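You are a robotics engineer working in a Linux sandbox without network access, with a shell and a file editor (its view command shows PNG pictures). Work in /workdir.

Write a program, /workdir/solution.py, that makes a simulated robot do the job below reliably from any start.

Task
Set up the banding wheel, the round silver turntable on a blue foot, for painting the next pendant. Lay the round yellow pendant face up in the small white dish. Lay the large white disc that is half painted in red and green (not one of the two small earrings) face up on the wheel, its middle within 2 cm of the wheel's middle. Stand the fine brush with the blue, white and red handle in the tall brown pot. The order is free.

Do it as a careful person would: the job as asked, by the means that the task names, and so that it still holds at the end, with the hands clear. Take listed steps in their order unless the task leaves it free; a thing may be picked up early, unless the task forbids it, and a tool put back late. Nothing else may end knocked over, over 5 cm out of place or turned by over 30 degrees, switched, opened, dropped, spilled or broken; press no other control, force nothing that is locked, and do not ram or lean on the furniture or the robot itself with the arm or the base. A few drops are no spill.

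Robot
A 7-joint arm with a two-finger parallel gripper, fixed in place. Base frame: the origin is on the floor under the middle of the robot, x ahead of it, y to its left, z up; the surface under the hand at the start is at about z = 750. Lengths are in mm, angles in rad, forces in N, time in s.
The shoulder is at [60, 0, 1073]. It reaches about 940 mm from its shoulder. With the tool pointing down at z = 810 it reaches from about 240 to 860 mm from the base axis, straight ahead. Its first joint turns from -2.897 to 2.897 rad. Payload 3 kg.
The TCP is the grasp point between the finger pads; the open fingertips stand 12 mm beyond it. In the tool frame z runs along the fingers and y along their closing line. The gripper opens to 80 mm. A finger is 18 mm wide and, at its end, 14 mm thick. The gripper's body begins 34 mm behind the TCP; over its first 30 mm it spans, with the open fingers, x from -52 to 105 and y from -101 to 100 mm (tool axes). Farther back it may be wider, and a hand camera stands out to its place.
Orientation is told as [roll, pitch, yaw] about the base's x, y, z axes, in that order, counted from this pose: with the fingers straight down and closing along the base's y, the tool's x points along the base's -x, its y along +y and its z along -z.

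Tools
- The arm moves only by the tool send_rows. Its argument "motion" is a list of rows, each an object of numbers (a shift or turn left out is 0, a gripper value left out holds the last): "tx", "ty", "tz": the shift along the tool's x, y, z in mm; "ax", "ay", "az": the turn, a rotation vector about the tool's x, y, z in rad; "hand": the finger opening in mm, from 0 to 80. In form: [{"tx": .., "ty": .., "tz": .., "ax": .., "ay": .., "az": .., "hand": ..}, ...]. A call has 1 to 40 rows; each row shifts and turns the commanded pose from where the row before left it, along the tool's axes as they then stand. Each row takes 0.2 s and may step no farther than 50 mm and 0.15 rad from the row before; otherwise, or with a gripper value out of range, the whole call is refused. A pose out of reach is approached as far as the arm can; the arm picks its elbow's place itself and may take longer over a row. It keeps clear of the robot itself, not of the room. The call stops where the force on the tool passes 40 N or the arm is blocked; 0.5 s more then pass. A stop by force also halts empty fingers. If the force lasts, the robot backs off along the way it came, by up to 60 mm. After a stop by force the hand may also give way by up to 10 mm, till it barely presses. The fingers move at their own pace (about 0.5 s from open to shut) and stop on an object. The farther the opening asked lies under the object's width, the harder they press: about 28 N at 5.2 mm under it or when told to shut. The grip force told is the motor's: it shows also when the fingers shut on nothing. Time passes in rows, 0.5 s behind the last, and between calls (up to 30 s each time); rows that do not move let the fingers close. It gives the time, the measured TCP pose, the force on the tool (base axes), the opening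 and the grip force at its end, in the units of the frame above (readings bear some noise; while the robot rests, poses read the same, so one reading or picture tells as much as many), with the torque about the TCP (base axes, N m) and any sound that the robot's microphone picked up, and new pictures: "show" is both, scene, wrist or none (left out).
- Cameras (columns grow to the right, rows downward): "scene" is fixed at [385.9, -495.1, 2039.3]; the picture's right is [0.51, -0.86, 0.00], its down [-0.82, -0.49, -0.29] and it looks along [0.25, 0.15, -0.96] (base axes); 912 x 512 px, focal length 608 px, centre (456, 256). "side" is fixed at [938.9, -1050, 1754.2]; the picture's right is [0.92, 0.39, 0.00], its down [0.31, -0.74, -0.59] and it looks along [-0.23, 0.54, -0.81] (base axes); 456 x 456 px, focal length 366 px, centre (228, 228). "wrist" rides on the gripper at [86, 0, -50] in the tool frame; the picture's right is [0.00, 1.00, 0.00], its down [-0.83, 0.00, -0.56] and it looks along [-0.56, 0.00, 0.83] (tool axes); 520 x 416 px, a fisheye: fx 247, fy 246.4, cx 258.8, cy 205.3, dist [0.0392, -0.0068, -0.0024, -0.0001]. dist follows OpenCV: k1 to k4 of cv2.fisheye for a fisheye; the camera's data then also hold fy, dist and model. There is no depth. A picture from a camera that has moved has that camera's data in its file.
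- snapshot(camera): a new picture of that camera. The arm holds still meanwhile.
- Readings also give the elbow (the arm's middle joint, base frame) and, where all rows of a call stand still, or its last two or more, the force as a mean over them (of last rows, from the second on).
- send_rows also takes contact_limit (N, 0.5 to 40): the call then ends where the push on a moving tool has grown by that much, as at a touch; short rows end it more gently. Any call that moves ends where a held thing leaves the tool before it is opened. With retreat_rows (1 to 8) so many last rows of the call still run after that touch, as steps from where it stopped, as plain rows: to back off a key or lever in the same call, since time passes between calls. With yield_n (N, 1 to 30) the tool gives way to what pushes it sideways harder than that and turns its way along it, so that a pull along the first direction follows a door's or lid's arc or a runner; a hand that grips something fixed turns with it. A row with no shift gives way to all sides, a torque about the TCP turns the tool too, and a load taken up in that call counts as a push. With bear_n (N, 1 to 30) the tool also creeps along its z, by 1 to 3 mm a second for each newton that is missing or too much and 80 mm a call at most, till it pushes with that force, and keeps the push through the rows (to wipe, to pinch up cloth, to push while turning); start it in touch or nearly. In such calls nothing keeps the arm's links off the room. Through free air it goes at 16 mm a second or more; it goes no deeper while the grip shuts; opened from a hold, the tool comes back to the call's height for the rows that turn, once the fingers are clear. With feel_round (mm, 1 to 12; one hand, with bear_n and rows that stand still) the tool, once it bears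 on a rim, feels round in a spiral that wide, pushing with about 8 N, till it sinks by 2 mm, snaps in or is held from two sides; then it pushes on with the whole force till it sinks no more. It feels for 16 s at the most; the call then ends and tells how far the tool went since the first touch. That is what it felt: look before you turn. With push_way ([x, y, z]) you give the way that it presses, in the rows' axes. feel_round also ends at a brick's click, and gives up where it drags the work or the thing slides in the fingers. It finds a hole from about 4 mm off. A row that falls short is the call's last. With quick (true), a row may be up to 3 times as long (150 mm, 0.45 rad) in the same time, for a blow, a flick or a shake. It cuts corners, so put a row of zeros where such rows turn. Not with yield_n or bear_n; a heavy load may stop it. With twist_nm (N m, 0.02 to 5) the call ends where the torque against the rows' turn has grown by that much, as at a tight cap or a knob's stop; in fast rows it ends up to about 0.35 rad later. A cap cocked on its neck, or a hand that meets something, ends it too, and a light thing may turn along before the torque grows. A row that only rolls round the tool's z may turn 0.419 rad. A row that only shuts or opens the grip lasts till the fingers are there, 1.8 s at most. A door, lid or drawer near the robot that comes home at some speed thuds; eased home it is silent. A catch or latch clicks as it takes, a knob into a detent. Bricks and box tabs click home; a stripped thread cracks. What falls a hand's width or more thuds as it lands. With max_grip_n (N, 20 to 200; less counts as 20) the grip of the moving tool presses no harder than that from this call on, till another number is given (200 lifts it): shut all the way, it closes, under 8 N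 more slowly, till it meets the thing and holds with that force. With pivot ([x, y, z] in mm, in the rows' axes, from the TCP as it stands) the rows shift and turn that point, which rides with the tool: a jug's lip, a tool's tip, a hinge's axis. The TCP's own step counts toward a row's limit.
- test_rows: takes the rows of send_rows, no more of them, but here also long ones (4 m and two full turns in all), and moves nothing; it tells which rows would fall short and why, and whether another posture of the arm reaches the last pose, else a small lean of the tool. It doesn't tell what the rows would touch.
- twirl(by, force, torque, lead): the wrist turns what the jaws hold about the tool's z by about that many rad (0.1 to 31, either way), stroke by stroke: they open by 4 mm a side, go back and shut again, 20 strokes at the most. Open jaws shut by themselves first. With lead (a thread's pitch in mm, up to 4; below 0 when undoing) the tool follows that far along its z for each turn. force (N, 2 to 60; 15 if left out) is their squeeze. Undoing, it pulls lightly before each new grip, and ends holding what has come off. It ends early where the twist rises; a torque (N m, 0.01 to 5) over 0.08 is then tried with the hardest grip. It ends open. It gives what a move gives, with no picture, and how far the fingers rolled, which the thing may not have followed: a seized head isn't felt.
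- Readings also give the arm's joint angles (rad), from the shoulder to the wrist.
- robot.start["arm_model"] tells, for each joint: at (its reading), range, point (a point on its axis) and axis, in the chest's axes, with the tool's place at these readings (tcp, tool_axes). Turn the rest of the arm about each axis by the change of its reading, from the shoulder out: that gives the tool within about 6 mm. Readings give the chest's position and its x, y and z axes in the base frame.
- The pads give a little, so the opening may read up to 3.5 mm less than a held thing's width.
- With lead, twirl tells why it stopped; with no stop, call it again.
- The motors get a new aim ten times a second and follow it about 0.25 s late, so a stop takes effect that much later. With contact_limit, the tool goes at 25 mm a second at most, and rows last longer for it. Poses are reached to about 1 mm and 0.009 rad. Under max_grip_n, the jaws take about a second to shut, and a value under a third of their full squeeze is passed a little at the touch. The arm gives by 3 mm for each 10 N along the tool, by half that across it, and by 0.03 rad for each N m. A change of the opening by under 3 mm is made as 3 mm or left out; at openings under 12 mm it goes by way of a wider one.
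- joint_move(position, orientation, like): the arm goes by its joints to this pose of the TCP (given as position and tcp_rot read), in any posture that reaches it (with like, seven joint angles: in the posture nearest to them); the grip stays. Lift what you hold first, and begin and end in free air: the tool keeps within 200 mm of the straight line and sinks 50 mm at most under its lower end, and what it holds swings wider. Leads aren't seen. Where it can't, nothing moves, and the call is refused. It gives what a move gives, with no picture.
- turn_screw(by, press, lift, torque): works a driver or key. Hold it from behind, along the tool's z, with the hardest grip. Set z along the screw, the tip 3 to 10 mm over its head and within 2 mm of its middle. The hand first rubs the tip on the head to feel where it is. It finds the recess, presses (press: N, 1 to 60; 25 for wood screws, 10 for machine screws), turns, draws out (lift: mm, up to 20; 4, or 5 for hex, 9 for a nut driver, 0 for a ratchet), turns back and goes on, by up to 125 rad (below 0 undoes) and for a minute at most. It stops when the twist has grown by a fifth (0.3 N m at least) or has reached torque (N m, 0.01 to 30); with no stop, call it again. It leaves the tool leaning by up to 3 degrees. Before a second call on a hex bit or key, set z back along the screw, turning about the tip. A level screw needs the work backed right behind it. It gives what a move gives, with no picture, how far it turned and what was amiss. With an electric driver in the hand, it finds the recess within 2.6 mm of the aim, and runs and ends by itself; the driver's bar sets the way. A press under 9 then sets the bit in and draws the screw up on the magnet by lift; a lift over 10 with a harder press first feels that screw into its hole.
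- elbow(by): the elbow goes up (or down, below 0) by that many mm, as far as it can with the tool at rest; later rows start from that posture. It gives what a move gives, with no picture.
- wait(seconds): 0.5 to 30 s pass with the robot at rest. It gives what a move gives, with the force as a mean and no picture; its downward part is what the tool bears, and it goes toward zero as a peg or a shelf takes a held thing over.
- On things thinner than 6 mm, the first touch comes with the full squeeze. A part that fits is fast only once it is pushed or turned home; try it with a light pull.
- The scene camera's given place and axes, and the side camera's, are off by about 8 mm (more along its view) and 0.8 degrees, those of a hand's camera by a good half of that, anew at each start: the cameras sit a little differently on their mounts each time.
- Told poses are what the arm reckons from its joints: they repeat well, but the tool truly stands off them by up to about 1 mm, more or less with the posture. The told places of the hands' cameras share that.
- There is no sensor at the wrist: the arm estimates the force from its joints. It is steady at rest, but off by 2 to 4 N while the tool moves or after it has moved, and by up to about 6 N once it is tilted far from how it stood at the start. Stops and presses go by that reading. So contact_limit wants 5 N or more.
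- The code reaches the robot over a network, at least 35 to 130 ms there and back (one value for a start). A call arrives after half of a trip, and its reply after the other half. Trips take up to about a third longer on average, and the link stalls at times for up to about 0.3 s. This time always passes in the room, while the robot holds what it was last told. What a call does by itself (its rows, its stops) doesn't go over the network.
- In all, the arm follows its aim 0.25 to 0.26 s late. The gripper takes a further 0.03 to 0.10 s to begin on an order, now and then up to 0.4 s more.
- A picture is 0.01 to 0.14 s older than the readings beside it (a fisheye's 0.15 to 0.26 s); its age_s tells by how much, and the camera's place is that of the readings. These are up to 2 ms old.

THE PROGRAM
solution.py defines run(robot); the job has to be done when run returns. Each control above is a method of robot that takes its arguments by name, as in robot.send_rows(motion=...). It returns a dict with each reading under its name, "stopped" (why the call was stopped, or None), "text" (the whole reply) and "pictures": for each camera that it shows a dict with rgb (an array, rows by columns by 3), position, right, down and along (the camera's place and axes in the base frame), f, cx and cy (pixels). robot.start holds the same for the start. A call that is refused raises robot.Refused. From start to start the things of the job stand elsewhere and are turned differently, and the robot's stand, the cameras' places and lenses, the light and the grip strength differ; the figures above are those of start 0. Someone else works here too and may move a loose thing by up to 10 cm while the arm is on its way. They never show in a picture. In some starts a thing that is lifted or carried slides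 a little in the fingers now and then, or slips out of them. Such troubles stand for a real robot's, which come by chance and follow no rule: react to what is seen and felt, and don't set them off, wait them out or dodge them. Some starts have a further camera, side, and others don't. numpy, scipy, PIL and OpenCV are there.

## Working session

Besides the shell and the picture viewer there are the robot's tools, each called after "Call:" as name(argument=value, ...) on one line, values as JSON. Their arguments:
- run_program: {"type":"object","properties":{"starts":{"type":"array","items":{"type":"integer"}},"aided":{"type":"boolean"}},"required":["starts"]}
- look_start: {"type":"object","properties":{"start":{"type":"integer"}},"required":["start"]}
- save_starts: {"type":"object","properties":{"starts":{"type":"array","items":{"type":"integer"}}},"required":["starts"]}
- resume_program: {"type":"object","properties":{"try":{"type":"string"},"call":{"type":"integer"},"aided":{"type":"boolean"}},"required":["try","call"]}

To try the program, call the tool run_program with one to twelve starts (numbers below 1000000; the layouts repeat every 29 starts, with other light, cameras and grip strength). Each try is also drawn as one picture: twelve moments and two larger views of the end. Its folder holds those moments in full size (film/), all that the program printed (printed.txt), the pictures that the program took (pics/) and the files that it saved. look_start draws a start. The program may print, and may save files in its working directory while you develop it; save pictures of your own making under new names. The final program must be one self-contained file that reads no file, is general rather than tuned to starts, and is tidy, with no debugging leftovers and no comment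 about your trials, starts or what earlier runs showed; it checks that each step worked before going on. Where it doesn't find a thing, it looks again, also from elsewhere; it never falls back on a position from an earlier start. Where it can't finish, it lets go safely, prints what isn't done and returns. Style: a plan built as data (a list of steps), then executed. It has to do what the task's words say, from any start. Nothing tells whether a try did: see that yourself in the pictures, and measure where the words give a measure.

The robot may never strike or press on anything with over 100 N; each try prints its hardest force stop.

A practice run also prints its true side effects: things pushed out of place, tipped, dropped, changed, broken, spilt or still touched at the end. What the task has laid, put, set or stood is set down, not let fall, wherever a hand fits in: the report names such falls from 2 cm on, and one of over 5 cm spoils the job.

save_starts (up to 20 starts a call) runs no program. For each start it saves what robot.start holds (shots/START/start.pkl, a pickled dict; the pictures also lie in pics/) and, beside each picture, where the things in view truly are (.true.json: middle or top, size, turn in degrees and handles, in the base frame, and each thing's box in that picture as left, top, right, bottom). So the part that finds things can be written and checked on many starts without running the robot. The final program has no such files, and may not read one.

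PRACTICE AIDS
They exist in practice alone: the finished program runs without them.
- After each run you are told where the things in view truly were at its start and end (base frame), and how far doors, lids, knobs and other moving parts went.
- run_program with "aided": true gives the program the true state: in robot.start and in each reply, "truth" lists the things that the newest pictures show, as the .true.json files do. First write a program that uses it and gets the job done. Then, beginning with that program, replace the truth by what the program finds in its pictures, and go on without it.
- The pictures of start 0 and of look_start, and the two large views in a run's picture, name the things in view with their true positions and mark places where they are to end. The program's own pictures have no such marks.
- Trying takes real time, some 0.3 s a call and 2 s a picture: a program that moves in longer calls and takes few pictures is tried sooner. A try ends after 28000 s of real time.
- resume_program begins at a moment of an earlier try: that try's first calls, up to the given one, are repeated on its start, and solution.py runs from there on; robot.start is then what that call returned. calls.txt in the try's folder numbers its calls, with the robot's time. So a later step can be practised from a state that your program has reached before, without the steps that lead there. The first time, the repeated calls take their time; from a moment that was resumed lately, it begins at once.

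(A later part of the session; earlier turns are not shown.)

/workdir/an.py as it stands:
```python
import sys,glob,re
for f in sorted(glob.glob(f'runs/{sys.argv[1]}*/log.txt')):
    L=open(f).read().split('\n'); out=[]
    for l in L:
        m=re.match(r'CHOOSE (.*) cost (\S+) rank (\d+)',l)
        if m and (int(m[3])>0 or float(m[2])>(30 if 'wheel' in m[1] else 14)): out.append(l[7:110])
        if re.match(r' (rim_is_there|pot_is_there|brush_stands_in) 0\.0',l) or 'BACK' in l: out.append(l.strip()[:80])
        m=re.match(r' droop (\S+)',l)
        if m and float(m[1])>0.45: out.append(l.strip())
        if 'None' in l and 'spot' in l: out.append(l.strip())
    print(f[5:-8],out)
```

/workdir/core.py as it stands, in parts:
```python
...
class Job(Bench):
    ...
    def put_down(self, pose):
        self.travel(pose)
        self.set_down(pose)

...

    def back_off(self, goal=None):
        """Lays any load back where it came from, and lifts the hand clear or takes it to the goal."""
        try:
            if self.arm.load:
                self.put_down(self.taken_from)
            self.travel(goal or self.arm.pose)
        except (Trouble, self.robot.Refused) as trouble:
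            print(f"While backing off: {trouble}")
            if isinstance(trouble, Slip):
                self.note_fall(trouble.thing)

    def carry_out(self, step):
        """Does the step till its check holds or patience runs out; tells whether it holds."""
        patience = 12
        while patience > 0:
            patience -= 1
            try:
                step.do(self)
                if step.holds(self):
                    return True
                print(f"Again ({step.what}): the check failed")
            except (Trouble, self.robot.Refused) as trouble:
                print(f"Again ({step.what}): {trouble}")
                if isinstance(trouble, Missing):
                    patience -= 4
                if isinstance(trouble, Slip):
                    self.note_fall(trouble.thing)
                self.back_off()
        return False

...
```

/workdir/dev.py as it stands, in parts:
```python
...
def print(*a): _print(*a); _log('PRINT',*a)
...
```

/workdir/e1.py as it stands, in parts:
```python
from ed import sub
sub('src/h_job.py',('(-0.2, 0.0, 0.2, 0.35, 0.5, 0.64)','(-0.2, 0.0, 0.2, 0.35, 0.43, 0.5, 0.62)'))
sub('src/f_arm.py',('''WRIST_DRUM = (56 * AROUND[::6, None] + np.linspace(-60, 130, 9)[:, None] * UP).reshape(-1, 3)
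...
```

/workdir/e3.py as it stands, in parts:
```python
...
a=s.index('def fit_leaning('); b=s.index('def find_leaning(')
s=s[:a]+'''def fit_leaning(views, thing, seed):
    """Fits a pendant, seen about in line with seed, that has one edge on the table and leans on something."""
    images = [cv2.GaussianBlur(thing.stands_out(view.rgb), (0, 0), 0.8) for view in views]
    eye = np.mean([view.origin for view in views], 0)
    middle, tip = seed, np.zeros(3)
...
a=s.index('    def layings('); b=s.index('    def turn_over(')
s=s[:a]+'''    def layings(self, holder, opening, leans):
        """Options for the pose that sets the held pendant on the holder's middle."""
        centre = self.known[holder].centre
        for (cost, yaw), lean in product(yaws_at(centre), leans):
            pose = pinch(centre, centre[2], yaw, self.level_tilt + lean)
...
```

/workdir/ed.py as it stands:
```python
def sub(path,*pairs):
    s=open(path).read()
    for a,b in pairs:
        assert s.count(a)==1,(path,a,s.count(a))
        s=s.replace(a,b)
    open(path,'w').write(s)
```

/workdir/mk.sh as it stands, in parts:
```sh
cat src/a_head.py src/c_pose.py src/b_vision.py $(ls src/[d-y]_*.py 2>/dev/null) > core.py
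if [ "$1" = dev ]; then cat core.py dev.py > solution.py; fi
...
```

Call:
run_program(starts=[173,174,175,176,177,178,179,180,181,182,183,184], aided=true)

```text
start 173: the program ran to its end; ended at 216 s after 104 calls; force stops 0; side effects: none; picture: runs/063_start173/film.png
truly, at the start (base frame, mm): yellow pendant middle [595.0, 262.0, 805.0], turned 167.0 degrees; mixing dish middle [709.0, -46.0, 763.0], turned -107.0 degrees; half-painted pendant middle [552.0, -219.0, 751.0], turned 111.0 degrees; banding wheel top top [630.0, 260.0, 804.0], turned -90.0 degrees; fine paint brush middle [636.0, -420.0, 753.0], turned 117.0 degrees; brush pot middle [566.0, -108.0, 797.0], turned -179.0 degrees; bangle stand middle [1055.0, -709.0, 865.0], turned -99.0 degrees; flat paint brush middle [555.0, 35.0, 754.0], turned -98.0 degrees; banding wheel middle [630.0, 260.0, 798.0], turned to -0.0 degrees (shut 0.0, open 360.0); resin brush middle [588.0, 35.0, 753.0], turned -94.0 degrees; pencil middle [530.0, 320.0, 754.0], turned -86.0 degrees
truly, at the end (base frame, mm): yellow pendant middle [709.0, -46.0, 755.0], turned -155.0 degrees; mixing dish middle [709.0, -46.0, 763.0], turned -107.0 degrees; half-painted pendant middle [631.0, 260.0, 805.0], turned 108.0 degrees; banding wheel top top [630.0, 260.0, 804.0], turned -91.0 degrees; fine paint brush middle [570.0, -86.0, 835.0], turned 71.0 degrees; brush pot middle [566.0, -108.0, 797.0], turned -179.0 degrees; bangle stand middle [1055.0, -709.0, 865.0], turned -99.0 degrees; flat paint brush middle [555.0, 35.0, 754.0], turned -98.0 degrees; banding wheel middle [630.0, 260.0, 798.0], turned to -1.2 degrees (shut 0.0, open 360.0); resin brush middle [588.0, 35.0,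 753.0], turned -94.0 degrees; pencil middle [530.0, 320.0, 754.0], turned -86.0 degrees
truly, parts that move: banding wheel turns from 0 (shut) to 360 (open) degrees: -0 at the start, -1.2 to 0.7 on the way, -1.2 at the end
Again (lay the yellow pendant in the dish): the yellow pendant does not show where it was

start 174: the program ran to its end; ended at 450 s after 190 calls; force stops 0; side effects: none; picture: runs/063_start174/film.png
truly, at the start (base frame, mm): yellow pendant middle [655.0, 236.0, 805.0], turned 12.0 degrees; mixing dish middle [701.0, -107.0, 763.0], turned 32.0 degrees; half-painted pendant middle [532.0, -430.0, 751.0], turned 31.0 degrees; banding wheel top top [630.0, 210.0, 804.0], turned -90.0 degrees; fine paint brush middle [636.0, -470.0, 753.0], turned 117.0 degrees; brush pot middle [608.0, -334.0, 797.0], turned 69.0 degrees; bangle stand middle [1023.0, -740.0, 865.0], turned -90.0 degrees; banding wheel middle [630.0, 210.0, 798.0], turned to 0.0 degrees (shut 0.0, open 360.0); pencil middle [530.0, 270.0, 754.0], turned -86.0 degrees; flat paint brush middle [555.0, -15.0, 754.0], turned -98.0 degrees; banding wheel base middle [630.0, 210.0, 768.0], turned -90.0 degrees; resin brush middle [588.0, -15.0, 753.0], turned -94.0 degrees
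truly, at the end (base frame, mm): yellow pendant middle [705.0, -105.0, 755.0], turned 6.0 degrees; mixing dish middle [704.0, -105.0, 763.0], turned 32.0 degrees; half-painted pendant middle [629.0, 210.0, 805.0], turned 34.0 degrees; banding wheel top top [631.0, 211.0, 804.0], turned -75.0 degrees; fine paint brush middle [705.0, -276.0, 834.0], turned 64.0 degrees; brush pot middle [696.0, -297.0, 797.0], turned 66.0 degrees; bangle stand middle [1023.0, -740.0, 865.0], turned -90.0 degrees; banding wheel middle [631.0, 211.0, 798.0], turned to 14.7 degrees (shut 0.0, open 360.0); pencil middle [530.0, 270.0, 754.0], turned -86.0 degrees; flat paint brush middle [555.0, -15.0, 754.0], turned -98.0 degrees; banding wheel base middle [631.0, 211.0, 768.0], turned -90.0 degrees; resin brush middle [588.0, -15.0, 753.0], turned -94.0 degrees
truly, parts that move: banding wheel turns from 0 (shut) to 360 (open) degrees: 0 at the start, 0 to 14.7 on the way, 14.7 at the end
Again (stand the fine brush in the pot): the fine brush left the fingers
Again (stand the fine brush in the pot): the fine brush left the fingers
Again (stand the fine brush in the pot): the fine brush left the fingers

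start 175: the program ran to its end; ended at 196 s after 89 calls; force stops 0; side effects: none; picture: runs/063_start175/film.png
truly, at the start (base frame, mm): yellow pendant middle [402.0, 654.0, 805.0], turned -116.0 degrees; mixing dish middle [608.0, 471.0, 763.0], turned -30.0 degrees; half-painted pendant middle [722.0, 361.0, 751.0], turned 96.0 degrees; banding wheel top top [403.0, 629.0, 804.0], turned -45.0 degrees; fine paint brush middle [888.0, 153.0, 753.0], turned 162.0 degrees; brush pot middle [603.0, 271.0, 797.0], turned 102.0 degrees; bangle stand middle [1352.0, 235.0, 865.0], turned -45.0 degrees; pencil middle [290.0, 601.0, 754.0], turned -41.0 degrees
truly, at the end (base frame, mm): yellow pendant middle [608.0, 471.0, 755.0], turned -127.0 degrees; mixing dish middle [608.0, 471.0, 763.0], turned -30.0 degrees; half-painted pendant middle [403.0, 629.0, 805.0], turned 94.0 degrees; banding wheel top top [403.0, 629.0, 804.0], turned -44.0 degrees; fine paint brush middle [599.0, 293.0, 835.0], turned 110.0 degrees; brush pot middle [603.0, 271.0, 797.0], turned 101.0 degrees; bangle stand middle [1352.0, 235.0, 865.0], turned -45.0 degrees; pencil middle [290.0, 601.0, 754.0], turned -41.0 degrees
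truly, parts that move: banding wheel turns from 0 (shut) to 360 (open) degrees: 0 at the start, 0 to 2.1 on the way, 1.3 at the end

start 176: the program ran to its end; ended at 324 s after 154 calls; force stops 0; side effects: none; picture: runs/063_start176/film.png
truly, at the start (base frame, mm): yellow pendant middle [296.0, 694.0, 805.0], turned 73.0 degrees; mixing dish middle [573.0, 481.0, 763.0], turned -29.0 degrees; half-painted pendant middle [646.0, 161.0, 751.0], turned 151.0 degrees; banding wheel top top [297.0, 665.0, 804.0], turned -45.0 degrees; fine paint brush middle [782.0, 188.0, 753.0], turned 162.0 degrees; brush pot middle [617.0, 318.0, 797.0], turned 6.0 degrees; bangle stand middle [1275.0, 248.0, 865.0], turned 143.0 degrees; banding wheel middle [297.0, 665.0, 798.0], turned to 0.0 degrees (shut 0.0, open 360.0); flat paint brush middle [403.0, 453.0, 754.0], turned -53.0 degrees; pencil middle [184.0, 636.0, 754.0], turned -41.0 degrees; resin brush middle [426.0, 476.0, 753.0], turned -49.0 degrees; banding wheel base middle [297.0, 665.0, 768.0], turned -45.0 degrees
truly, at the end (base frame, mm): yellow pendant middle [573.0, 481.0, 755.0], turned 58.0 degrees; mixing dish middle [573.0, 481.0, 763.0], turned -29.0 degrees; half-painted pendant middle [298.0, 667.0, 805.0], turned 156.0 degrees; banding wheel top top [297.0, 665.0, 804.0], turned -47.0 degrees; fine paint brush middle [610.0, 339.0, 835.0], turned 115.0 degrees; brush pot middle [617.0, 318.0, 797.0], turned 6.0 degrees; bangle stand middle [1275.0, 248.0, 865.0], turned 143.0 degrees; banding wheel middle [297.0, 665.0, 798.0], turned to -2.1 degrees (shut 0.0, open 360.0); flat paint brush middle [403.0, 453.0, 754.0], turned -53.0 degrees; pencil middle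 [184.0, 636.0, 754.0], turned -41.0 degrees; resin brush middle [426.0, 476.0, 753.0], turned -49.0 degrees; banding wheel base middle [297.0, 665.0, 768.0], turned -45.0 degrees
truly, parts that move: banding wheel turns from 0 (shut) to 360 (open) degrees: 0 at the start, -4.3 to 15.8 on the way, -2.1 at the end
Again (lay the yellow pendant in the dish): the yellow pendant left the fingers
Again (lay the yellow pendant in the dish): the yellow pendant left the fingers
Again (lay the yellow pendant in the dish): the yellow pendant left the fingers

start 177: the program ran to its end; ended at 294 s after 131 calls; force stops 0; side effects: none; picture: runs/063_start177/film.png
truly, at the start (base frame, mm): yellow pendant middle [317.0, 588.0, 805.0], turned 42.0 degrees; mixing dish middle [660.0, 390.0, 763.0], turned 2.0 degrees; half-painted pendant middle [780.0, 50.0, 751.0], turned 123.0 degrees; banding wheel top top [332.0, 629.0, 804.0], turned -45.0 degrees; fine paint brush middle [818.0, 153.0, 753.0], turned 162.0 degrees; brush pot middle [639.0, 194.0, 797.0], turned -80.0 degrees; bangle stand middle [1282.0, 235.0, 865.0], turned -45.0 degrees; banding wheel middle [332.0, 629.0, 798.0], turned to -0.0 degrees (shut 0.0, open 360.0); flat paint brush middle [438.0, 417.0, 754.0], turned -53.0 degrees; resin brush middle [462.0, 441.0, 753.0], turned -49.0 degrees; pencil middle [219.0, 601.0, 754.0], turned -41.0 degrees; square pendant blank middle [523.0, 608.0, 752.0], turned -39.0 degrees
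truly, at the end (base frame, mm): yellow pendant middle [664.0, 392.0, 755.0], turned 47.0 degrees; mixing dish middle [664.0, 392.0, 763.0], turned 2.0 degrees; half-painted pendant middle [332.0, 630.0, 805.0], turned 126.0 degrees; banding wheel top top [332.0, 629.0, 804.0], turned -42.0 degrees; fine paint brush middle [635.0, 216.0, 834.0], turned 102.0 degrees; brush pot middle [639.0, 194.0, 797.0], turned -80.0 degrees; bangle stand middle [1282.0, 235.0, 865.0], turned -45.0 degrees; banding wheel middle [332.0, 629.0, 798.0], turned to 3.0 degrees (shut 0.0, open 360.0); flat paint brush middle [438.0, 417.0, 754.0], turned -53.0 degrees; resin brush middle [462.0, 441.0, 753.0], turned -49.0 degrees; pencil middle [219.0, 601.0, 754.0], turned -41.0 degrees; square pendant blank middle [523.0, 608.0, 752.0], turned -39.0 degrees
truly, parts that move: banding wheel turns from 0 (shut) to 360 (open) degrees: -0 at the start, -0 to 3 on the way, 3 at the end
Again (lay the yellow pendant in the dish): the yellow pendant does not show where it was
Again (stand the fine brush in the pot): the fine brush does not show where it was

start 178: the program ran to its end; ended at 300 s after 133 calls; force stops 0; side effects: none; picture: runs/063_start178/film.png
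truly, at the start (base frame, mm): yellow pendant middle [346.0, 643.0, 805.0], turned -101.0 degrees; mixing dish middle [597.0, 482.0, 763.0], turned -175.0 degrees; half-painted pendant middle [764.0, 72.0, 751.0], turned -129.0 degrees; banding wheel top top [332.0, 629.0, 804.0], turned -45.0 degrees; fine paint brush middle [817.0, 153.0, 753.0], turned 162.0 degrees; brush pot middle [580.0, 296.0, 797.0], turned -64.0 degrees; bangle stand middle [1322.0, 239.0, 865.0], turned -44.0 degrees
truly, at the end (base frame, mm): yellow pendant middle [597.0, 483.0, 755.0], turned -117.0 degrees; mixing dish middle [597.0, 483.0, 763.0], turned -175.0 degrees; half-painted pendant middle [333.0, 628.0, 805.0], turned -128.0 degrees; banding wheel top top [332.0, 630.0, 804.0], turned -45.0 degrees; fine paint brush middle [570.0, 316.0, 834.0], turned 115.0 degrees; brush pot middle [580.0, 296.0, 797.0], turned -64.0 degrees; bangle stand middle [1322.0, 239.0, 865.0], turned -44.0 degrees
truly, parts that move: banding wheel turns from 0 (shut) to 360 (open) degrees: 0 at the start, 0 to 0.2 on the way, -0 at the end
Again (lay the yellow pendant in the dish): the yellow pendant does not show where it was
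Again (lay the yellow pendant in the dish): the yellow pendant left the fingers
Again (lay the yellow pendant in the dish): the yellow pendant left the fingers

start 179: the program ran to its end; ended at 277 s after 119 calls; force stops 0; side effects: none; picture: runs/063_start179/film.png
truly, at the start (base frame, mm): yellow pendant middle [288.0, 646.0, 805.0], turned 128.0 degrees; mixing dish middle [574.0, 507.0, 763.0], turned 3.0 degrees; half-painted pendant middle [503.0, 339.0, 751.0], turned -4.0 degrees; banding wheel top top [297.0, 665.0, 804.0], turned -45.0 degrees; fine paint brush middle [782.0, 188.0, 753.0], turned 162.0 degrees; brush pot middle [691.0, 307.0, 797.0], turned 105.0 degrees; bangle stand middle [1283.0, 282.0, 865.0], turned 122.0 degrees; pencil middle [184.0, 636.0, 754.0], turned -41.0 degrees; banding wheel middle [297.0, 665.0, 798.0], turned to -0.0 degrees (shut 0.0, open 360.0); flat paint brush middle [403.0, 453.0, 754.0], turned -53.0 degrees; banding wheel base middle [297.0, 665.0, 768.0], turned -45.0 degrees; resin brush middle [426.0, 476.0, 753.0], turned -49.0 degrees
truly, at the end (base frame, mm): yellow pendant middle [575.0, 510.0, 755.0], turned 129.0 degrees; mixing dish middle [575.0, 510.0, 763.0], turned 4.0 degrees; half-painted pendant middle [296.0, 665.0, 805.0], turned 5.0 degrees; banding wheel top top [296.0, 665.0, 804.0], turned -46.0 degrees; fine paint brush middle [684.0, 328.0, 835.0], turned 113.0 degrees; brush pot middle [691.0, 307.0, 797.0], turned 105.0 degrees; bangle stand middle [1283.0, 282.0, 865.0], turned 122.0 degrees; pencil middle [184.0, 636.0, 754.0], turned -41.0 degrees; banding wheel middle [296.0, 665.0, 798.0], turned to -0.9 degrees (shut 0.0, open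 360.0); flat paint brush middle [403.0, 453.0, 754.0], turned -53.0 degrees; banding wheel base middle [296.0, 665.0, 768.0], turned -45.0 degrees; resin brush middle [426.0, 476.0, 753.0], turned -49.0 degrees
truly, parts that move: banding wheel turns from 0 (shut) to 360 (open) degrees: -0 at the start, -1.1 to 0.3 on the way, -0.9 at the end
Again (lay the half-painted disc on the wheel): the half-painted disc does not show where it was

start 180: the program ran to its end; ended at 195 s after 89 calls; force stops 0; side effects: none; picture: runs/063_start180/film.png
truly, at the start (base frame, mm): yellow pendant middle [610.0, 281.0, 805.0], turned 48.0 degrees; mixing dish middle [698.0, -102.0, 763.0], turned -96.0 degrees; half-painted pendant middle [528.0, -262.0, 751.0], turned -144.0 degrees; banding wheel top top [630.0, 260.0, 804.0], turned -90.0 degrees; fine paint brush middle [636.0, -420.0, 753.0], turned 117.0 degrees; brush pot middle [566.0, -148.0, 797.0], turned -44.0 degrees; bangle stand middle [1023.0, -690.0, 865.0], turned -90.0 degrees
truly, at the end (base frame, mm): yellow pendant middle [699.0, -103.0, 755.0], turned 67.0 degrees; mixing dish middle [699.0, -103.0, 763.0], turned -96.0 degrees; half-painted pendant middle [631.0, 259.0, 805.0], turned -142.0 degrees; banding wheel top top [630.0, 260.0, 804.0], turned -90.0 degrees; fine paint brush middle [578.0, -129.0, 835.0], turned 69.0 degrees; brush pot middle [566.0, -148.0, 797.0], turned -44.0 degrees; bangle stand middle [1023.0, -690.0, 865.0], turned -90.0 degrees
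truly, parts that move: banding wheel turns from 0 (shut) to 360 (open) degrees: -0 at the start, -0.6 to 0.6 on the way, 0.5 at the end

start 181: the program ran to its end; ended at 277 s after 119 calls; force stops 0; side effects: none; picture: runs/063_start181/film.png
truly, at the start (base frame, mm): yellow pendant middle [300.0, 699.0, 805.0], turned 56.0 degrees; mixing dish middle [628.0, 417.0, 763.0], turned -84.0 degrees; half-painted pendant middle [551.0, 275.0, 751.0], turned -116.0 degrees; banding wheel top top [297.0, 665.0, 804.0], turned -45.0 degrees; fine paint brush middle [782.0, 188.0, 753.0], turned 162.0 degrees; brush pot middle [732.0, 326.0, 797.0], turned -67.0 degrees; bangle stand middle [1246.0, 271.0, 865.0], turned -45.0 degrees; flat paint brush middle [403.0, 453.0, 754.0], turned -53.0 degrees; resin brush middle [426.0, 476.0, 753.0], turned -49.0 degrees
truly, at the end (base frame, mm): yellow pendant middle [629.0, 417.0, 755.0], turned 65.0 degrees; mixing dish middle [629.0, 417.0, 763.0], turned -84.0 degrees; half-painted pendant middle [295.0, 665.0, 805.0], turned -119.0 degrees; banding wheel top top [297.0, 665.0, 804.0], turned -44.0 degrees; fine paint brush middle [724.0, 347.0, 835.0], turned 107.0 degrees; brush pot middle [732.0, 326.0, 797.0], turned -67.0 degrees; bangle stand middle [1246.0, 271.0, 865.0], turned -45.0 degrees; flat paint brush middle [403.0, 453.0, 754.0], turned -53.0 degrees; resin brush middle [426.0, 476.0, 753.0], turned -49.0 degrees
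truly, parts that move: banding wheel turns from 0 (shut) to 360 (open) degrees: 0 at the start, 0 to 1.5 on the way, 1.5 at the end
Again (lay the half-painted disc on the wheel): the half-painted disc does not show where it was

start 182: the program ran to its end; ended at 314 s after 148 calls; force stops 0; side effects: none; picture: runs/063_start182/film.png
truly, at the start (base frame, mm): yellow pendant middle [608.0, 197.0, 805.0], turned -75.0 degrees; mixing dish middle [668.0, 0.0, 763.0], turned -170.0 degrees; half-painted pendant middle [527.0, -446.0, 751.0], turned -135.0 degrees; banding wheel top top [630.0, 210.0, 804.0], turned -90.0 degrees; fine paint brush middle [636.0, -470.0, 753.0], turned 117.0 degrees; brush pot middle [693.0, -125.0, 797.0], turned 105.0 degrees; bangle stand middle [1048.0, -777.0, 865.0], turned -75.0 degrees; flat paint brush middle [555.0, -15.0, 754.0], turned -98.0 degrees; resin brush middle [588.0, -15.0, 753.0], turned -94.0 degrees; banding wheel middle [630.0, 210.0, 798.0], turned to -0.0 degrees (shut 0.0, open 360.0)
truly, at the end (base frame, mm): yellow pendant middle [668.0, 0.0, 755.0], turned -126.0 degrees; mixing dish middle [668.0, 0.0, 763.0], turned -170.0 degrees; half-painted pendant middle [630.0, 210.0, 805.0], turned -135.0 degrees; banding wheel top top [630.0, 210.0, 804.0], turned -91.0 degrees; fine paint brush middle [698.0, -103.0, 835.0], turned 73.0 degrees; brush pot middle [693.0, -125.0, 797.0], turned 105.0 degrees; bangle stand middle [1048.0, -777.0, 865.0], turned -75.0 degrees; flat paint brush middle [555.0, -15.0, 754.0], turned -98.0 degrees; resin brush middle [588.0, -15.0, 753.0], turned -94.0 degrees; banding wheel middle [630.0, 210.0, 798.0], turned to -1.1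 degrees (shut 0.0, open 360.0)
truly, parts that move: banding wheel turns from 0 (shut) to 360 (open) degrees: -0 at the start, -2.9 to -0 on the way, -1.1 at the end
Again (lay the yellow pendant in the dish): the yellow pendant does not show where it was
Again (lay the half-painted disc on the wheel): the half-painted disc left the fingers
Again (lay the half-painted disc on the wheel): the half-painted disc left the fingers
Again (stand the fine brush in the pot): the fine brush left the fingers

start 183: the program ran to its end; ended at 204 s after 95 calls; force stops 0; side effects: none; picture: runs/063_start183/film.png
truly, at the start (base frame, mm): yellow pendant middle [617.0, 122.0, 805.0], turned 79.0 degrees; mixing dish middle [524.0, -228.0, 763.0], turned 59.0 degrees; half-painted pendant middle [564.0, -367.0, 751.0], turned -27.0 degrees; banding wheel top top [630.0, 160.0, 804.0], turned -90.0 degrees; fine paint brush middle [636.0, -520.0, 753.0], turned 117.0 degrees; brush pot middle [693.0, -266.0, 797.0], turned -47.0 degrees; bangle stand middle [1085.0, -847.0, 865.0], turned 91.0 degrees; flat paint brush middle [555.0, -65.0, 754.0], turned -98.0 degrees; resin brush middle [588.0, -65.0, 753.0], turned -94.0 degrees
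truly, at the end (base frame, mm): yellow pendant middle [524.0, -228.0, 755.0], turned 91.0 degrees; mixing dish middle [524.0, -228.0, 763.0], turned 60.0 degrees; half-painted pendant middle [630.0, 160.0, 805.0], turned -27.0 degrees; banding wheel top top [630.0, 160.0, 804.0], turned -82.0 degrees; fine paint brush middle [706.0, -248.0, 835.0], turned 61.0 degrees; brush pot middle [693.0, -266.0, 797.0], turned -47.0 degrees; bangle stand middle [1085.0, -847.0, 865.0], turned 91.0 degrees; flat paint brush middle [555.0, -65.0, 754.0], turned -98.0 degrees; resin brush middle [588.0, -65.0, 753.0], turned -94.0 degrees
truly, parts that move: banding wheel turns from 0 (shut) to 360 (open) degrees: -0 at the start, -0 to 8.3 on the way, 7.6 at the end

start 184: the program ran to its end; ended at 277 s after 126 calls; force stops 0; side effects: none; picture: runs/063_start184/film.png
truly, at the start (base frame, mm): yellow pendant middle [311.0, 668.0, 805.0], turned -126.0 degrees; mixing dish middle [582.0, 468.0, 763.0], turned 71.0 degrees; half-painted pendant middle [735.0, 80.0, 751.0], turned -153.0 degrees; banding wheel top top [332.0, 629.0, 804.0], turned -45.0 degrees; fine paint brush middle [817.0, 153.0, 753.0], turned 162.0 degrees; brush pot middle [607.0, 263.0, 797.0], turned -159.0 degrees; bangle stand middle [1341.0, 223.0, 865.0], turned -51.0 degrees; flat paint brush middle [438.0, 417.0, 754.0], turned -53.0 degrees; resin brush middle [462.0, 441.0, 753.0], turned -49.0 degrees; banding wheel middle [332.0, 629.0, 798.0], turned to 0.0 degrees (shut 0.0, open 360.0); banding wheel base middle [332.0, 629.0, 768.0], turned -45.0 degrees
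truly, at the end (base frame, mm): yellow pendant middle [583.0, 468.0, 755.0], turned -143.0 degrees; mixing dish middle [582.0, 468.0, 763.0], turned 71.0 degrees; half-painted pendant middle [334.0, 628.0, 805.0], turned -145.0 degrees; banding wheel top top [332.0, 629.0, 804.0], turned -53.0 degrees; fine paint brush middle [599.0, 283.0, 835.0], turned 115.0 degrees; brush pot middle [607.0, 263.0, 797.0], turned -159.0 degrees; bangle stand middle [1341.0, 223.0, 865.0], turned -51.0 degrees; flat paint brush middle [438.0, 417.0, 754.0], turned -53.0 degrees; resin brush middle [462.0, 441.0, 753.0], turned -49.0 degrees; banding wheel middle [332.0, 629.0, 798.0], turned to -8.1 degrees (shut 0.0, open 360.0); banding wheel base middle [332.0, 629.0, 768.0], turned -45.0 degrees
truly, parts that move: banding wheel turns from 0 (shut) to 360 (open) degrees: 0 at the start, -8.1 to 0 on the way, -8.1 at the end
Again (lay the yellow pendant in the dish): the yellow pendant left the fingers
Again (lay the half-painted disc on the wheel): the half-painted disc left the fingers
Again (lay the half-painted disc on the wheel): the half-painted disc left the fingers
```

View /workdir/runs/063_start174/film.png

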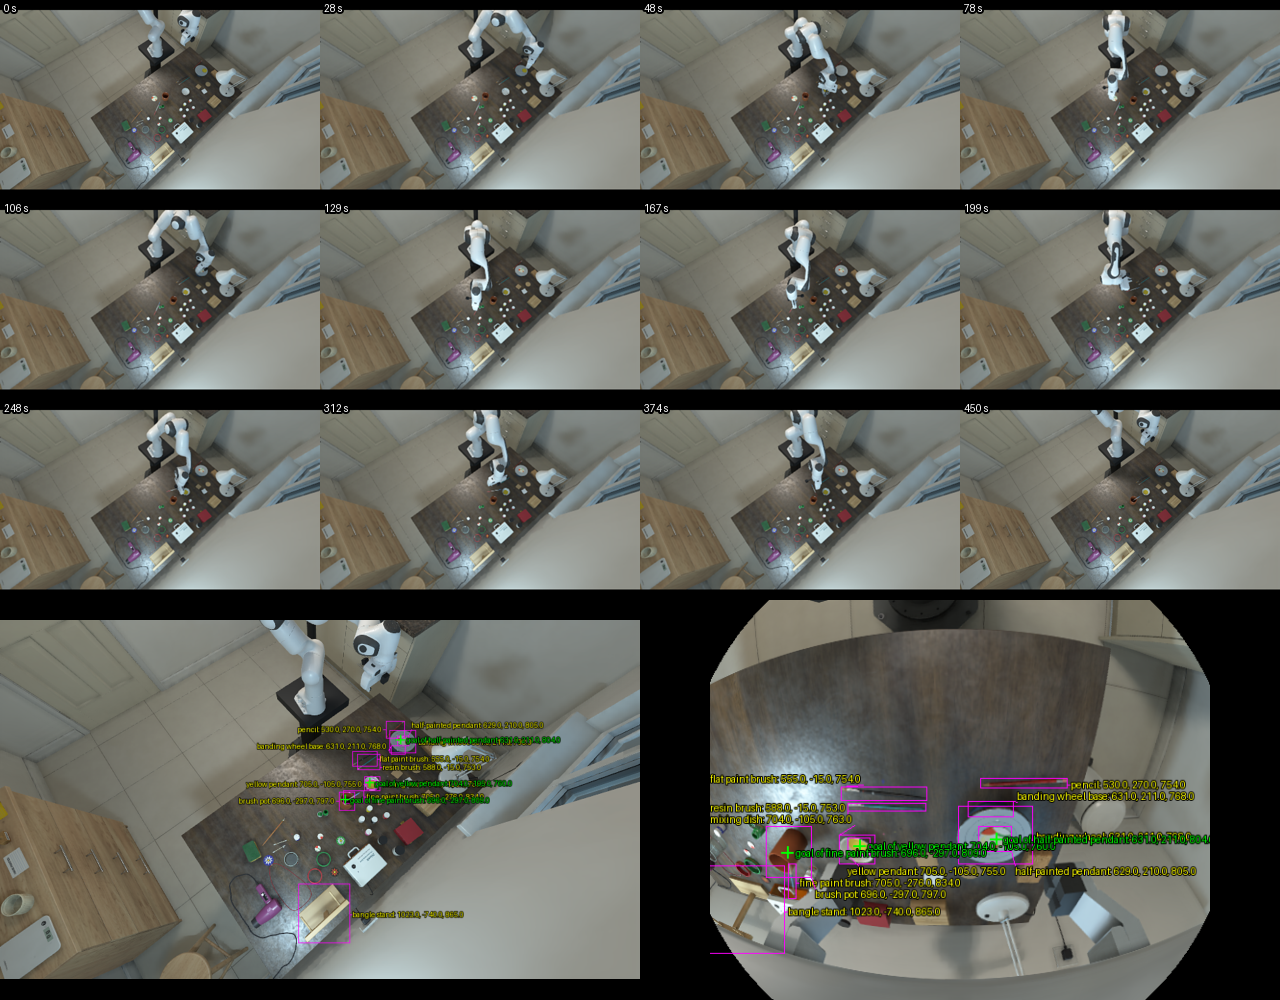

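```bash
cd /workdir && ls runs/063_start174 && python3 -m pyflakes core.py 2>&1 | head; awk 'length>120{print FILENAME": "FNR}' core.py; python3 - <<'E'
import ast,re
s=open('core.py').read(); t=ast.parse(s)
names=[]
for n in ast.walk(t):
    if isinstance(n,(ast.FunctionDef,ast.ClassDef)): names.append(n.name)
    if isinstance(n,ast.ImportFrom): names+= [a.name for a in n.names]
for n in t.body:
    if isinstance(n,ast.Assign):
        for x in ast.walk(n):
            if isinstance(x,ast.Name) and isinstance(x.ctx,ast.Store): names.append(x.id)
for n in sorted(set(names)):
    if len(re.findall(r'\b'+n+r'\b',s))<2: print('unused',n)
E
grep -n "#" core.py | grep -v -- "-----"; python3 an.py 063 | head -40
```

```text
calls.txt
film
film.png
log.txt
pics
printed.txt
solution.py
views.pkl
python3.13: No module named pyflakes
unused __missing__
unused run
19:NIP = np.array([0.0, 0.0, 10.0])    # where the fingertips hold a thin thing, in the tool's frame
313:FLOOR = 4.0    # height of the floor inside the dish and the pot
314:LEVEL = (0.0, 0.0, 0.0)    # the tip, as a rotation vector, of a thing that lies flat
803:            self.send(rows_along(self.path([self.pose.shifted((gap + beyond) * UP)], 5.0)))    # takes the pressure off
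829:CARRYING_LEVEL = TABLE + 45    # over the paint jars, and low enough for a pendant to take no harm if it slips
830:# The two bends of each way that a load may take, as (share of the straight way, shift to its left).
854:        self.hang = 0.0          # how far the held brush can swing down
855:        self.held_edge = None    # the held pendant's edge, in the tool's frame
1078:IN_DISH, ON_WHEEL = 14.0, 12.0    # how far from its holder's middle a pendant may lie
1104:# Grips on the brush as (cost, place, tilt, reverse). Only those near the ferrule let the handle reach the pot's
1105:# floor; the others serve to shift the brush to where the hand has room for such a grip.
1120:        self.level_tilt = 0.0    # the hand's tilt at which the held pendant lies level
063_start173 []
063_start174 ['the brush cost 14.3 rank 0 [ 643. -485.  762.] [-23.   0.] stretch 678 (14.180625, -17, 0.0, False)', 'brush_stands_in 0.0', 'brush_stands_in 0.0', 'brush_stands_in 0.0', 'the brush cost 17.1 rank 0 [ 626. -156.  762.] [-104.    0.] stretch 509 (14.600625, 31, 0.0, False)']
063_start175 []
063_start176 ['spot yellow pendant None', 'the yellow pendant cost 27.1 rank 0 [367. 616. 786.] [78.  9.] stretch 613 ']
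063_start177 ['the brush cost 15.9 rank 0 [765. 170. 762.] [149.   0.] stretch 646 (15.890625, 55, 0.0, True)', 'spot fine brush None', 'the brush cost 17.8 rank 0 [838. 147. 764.] [-29. -11.] stretch 680 (15.380624999999998, -17, -0.2, Fal']
063_start178 []
063_start179 ['the brush cost 14.4 rank 0 [798. 183. 762.] [-32.   0.] stretch 680 (14.180625, -17, 0.0, False)']
063_start180 []
063_start181 ['the brush cost 14.3 rank 0 [798. 182. 762.] [-32.   0.] stretch 680 (14.180625, -17, 0.0, False)']
063_start182 []
063_start183 []
063_start184 []
```

```bash
cd /workdir && python3 - <<'E'
from ed import sub
sub('src/h_job.py',
('''    def back_off(self, goal=None):
        """Lays any load back where it came from, and lifts the hand clear or takes it to the goal."""
        try:
            if self.arm.load:
                self.put_down(self.taken_from)
''','''    def empty_hand(self):
        """Lays any load back where it came from."""
        if self.arm.load:
            self.put_down(self.taken_from)

    def back_off(self, goal=None):
        """Empties the hand, and lifts it clear or takes it to the goal."""
        try:
            self.empty_hand()
'''),
('''            try:
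                step.do(self)
''','''            try:
                self.empty_hand()
                step.do(self)
'''))
import glob
files=['src/a_head.py','src/c_pose.py','src/b_vision.py']+sorted(glob.glob('src/[d-y]_*.py'))
for f in files:
    s=open(f).read().strip('\n')+'\n'
    open(f,'w').write(s+('' if f==files[-1] else '\n\n'))
E
sh mk.sh final && python3 -c "import solution" && cmp core.py solution.py && wc solution.py && grep -n -B3 -A2 -- "^# -----" solution.py | head -70; grep -n -i "open(\|pickle\|truth\|imwrite\|start [0-9]" solution.py; awk 'length>120{print FILENAME": "FNR}' solution.py
```

```text
 1436  7765 67443 solution.py
27-    """A thing was searched for all over the table, in vain."""
28-
29-
30:# ---------------------------------------------------------------------------------------------- geometry
31-
32-def heading(angle):
--
109-        return Pose(np.array(point, float), -yaw, tilt, roll)
110-
111-
112:# ----------------------------------------------------------------------------------------------- pictures
113-
114-class View:
--
243-    return (light(rgb) > 0) & (off_grey(rgb) < 0.1) & (blue(rgb) > -0.12) & (blue(rgb) < 0.48)
244-
245-
246:# ------------------------------------------------------------------------------------------- round things
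247-
248-@dataclass(frozen=True)
--
460-    return fit.x[:6], centre + [*fit.x[6:], 0], float(np.sqrt(np.mean(fit.fun[:-6] ** 2)))
461-
462-
463:# ---------------------------------------------------------------------------------------------- the brush
464-
465-@dataclass(frozen=True)
--
616-    return np.min(contrasts, 0).max() > 0.18
617-
618-
619:# ------------------------------------------------------------------------------------------------ clutter
620-
621-def covered(view):
--
666-        return self.crowding[cells[..., 0], cells[..., 1]]
667-
668-
669:# ------------------------------------------------------------------------------------------------ the arm
670-
671-def box_surface(xs, ys, zs):
--
823-        return self.reading["pictures"]["wrist"]
824-
825-
826:# ----------------------------------------------------------------------------------- looking and getting about
827-
828-WHEEL_TOP, DISH_TOP, POT_TOP = TABLE + WHEEL.height, TABLE + DISH.height, TABLE + POT.height
--
1075-        raise Trouble(f"the hand cannot get at {what}")
1076-
1077-
1078:# ------------------------------------------------------------------------------------------------ the job
1079-
1080-IN_DISH, ON_WHEEL = 14.0, 12.0    # how far from its holder's middle a pendant may lie
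```

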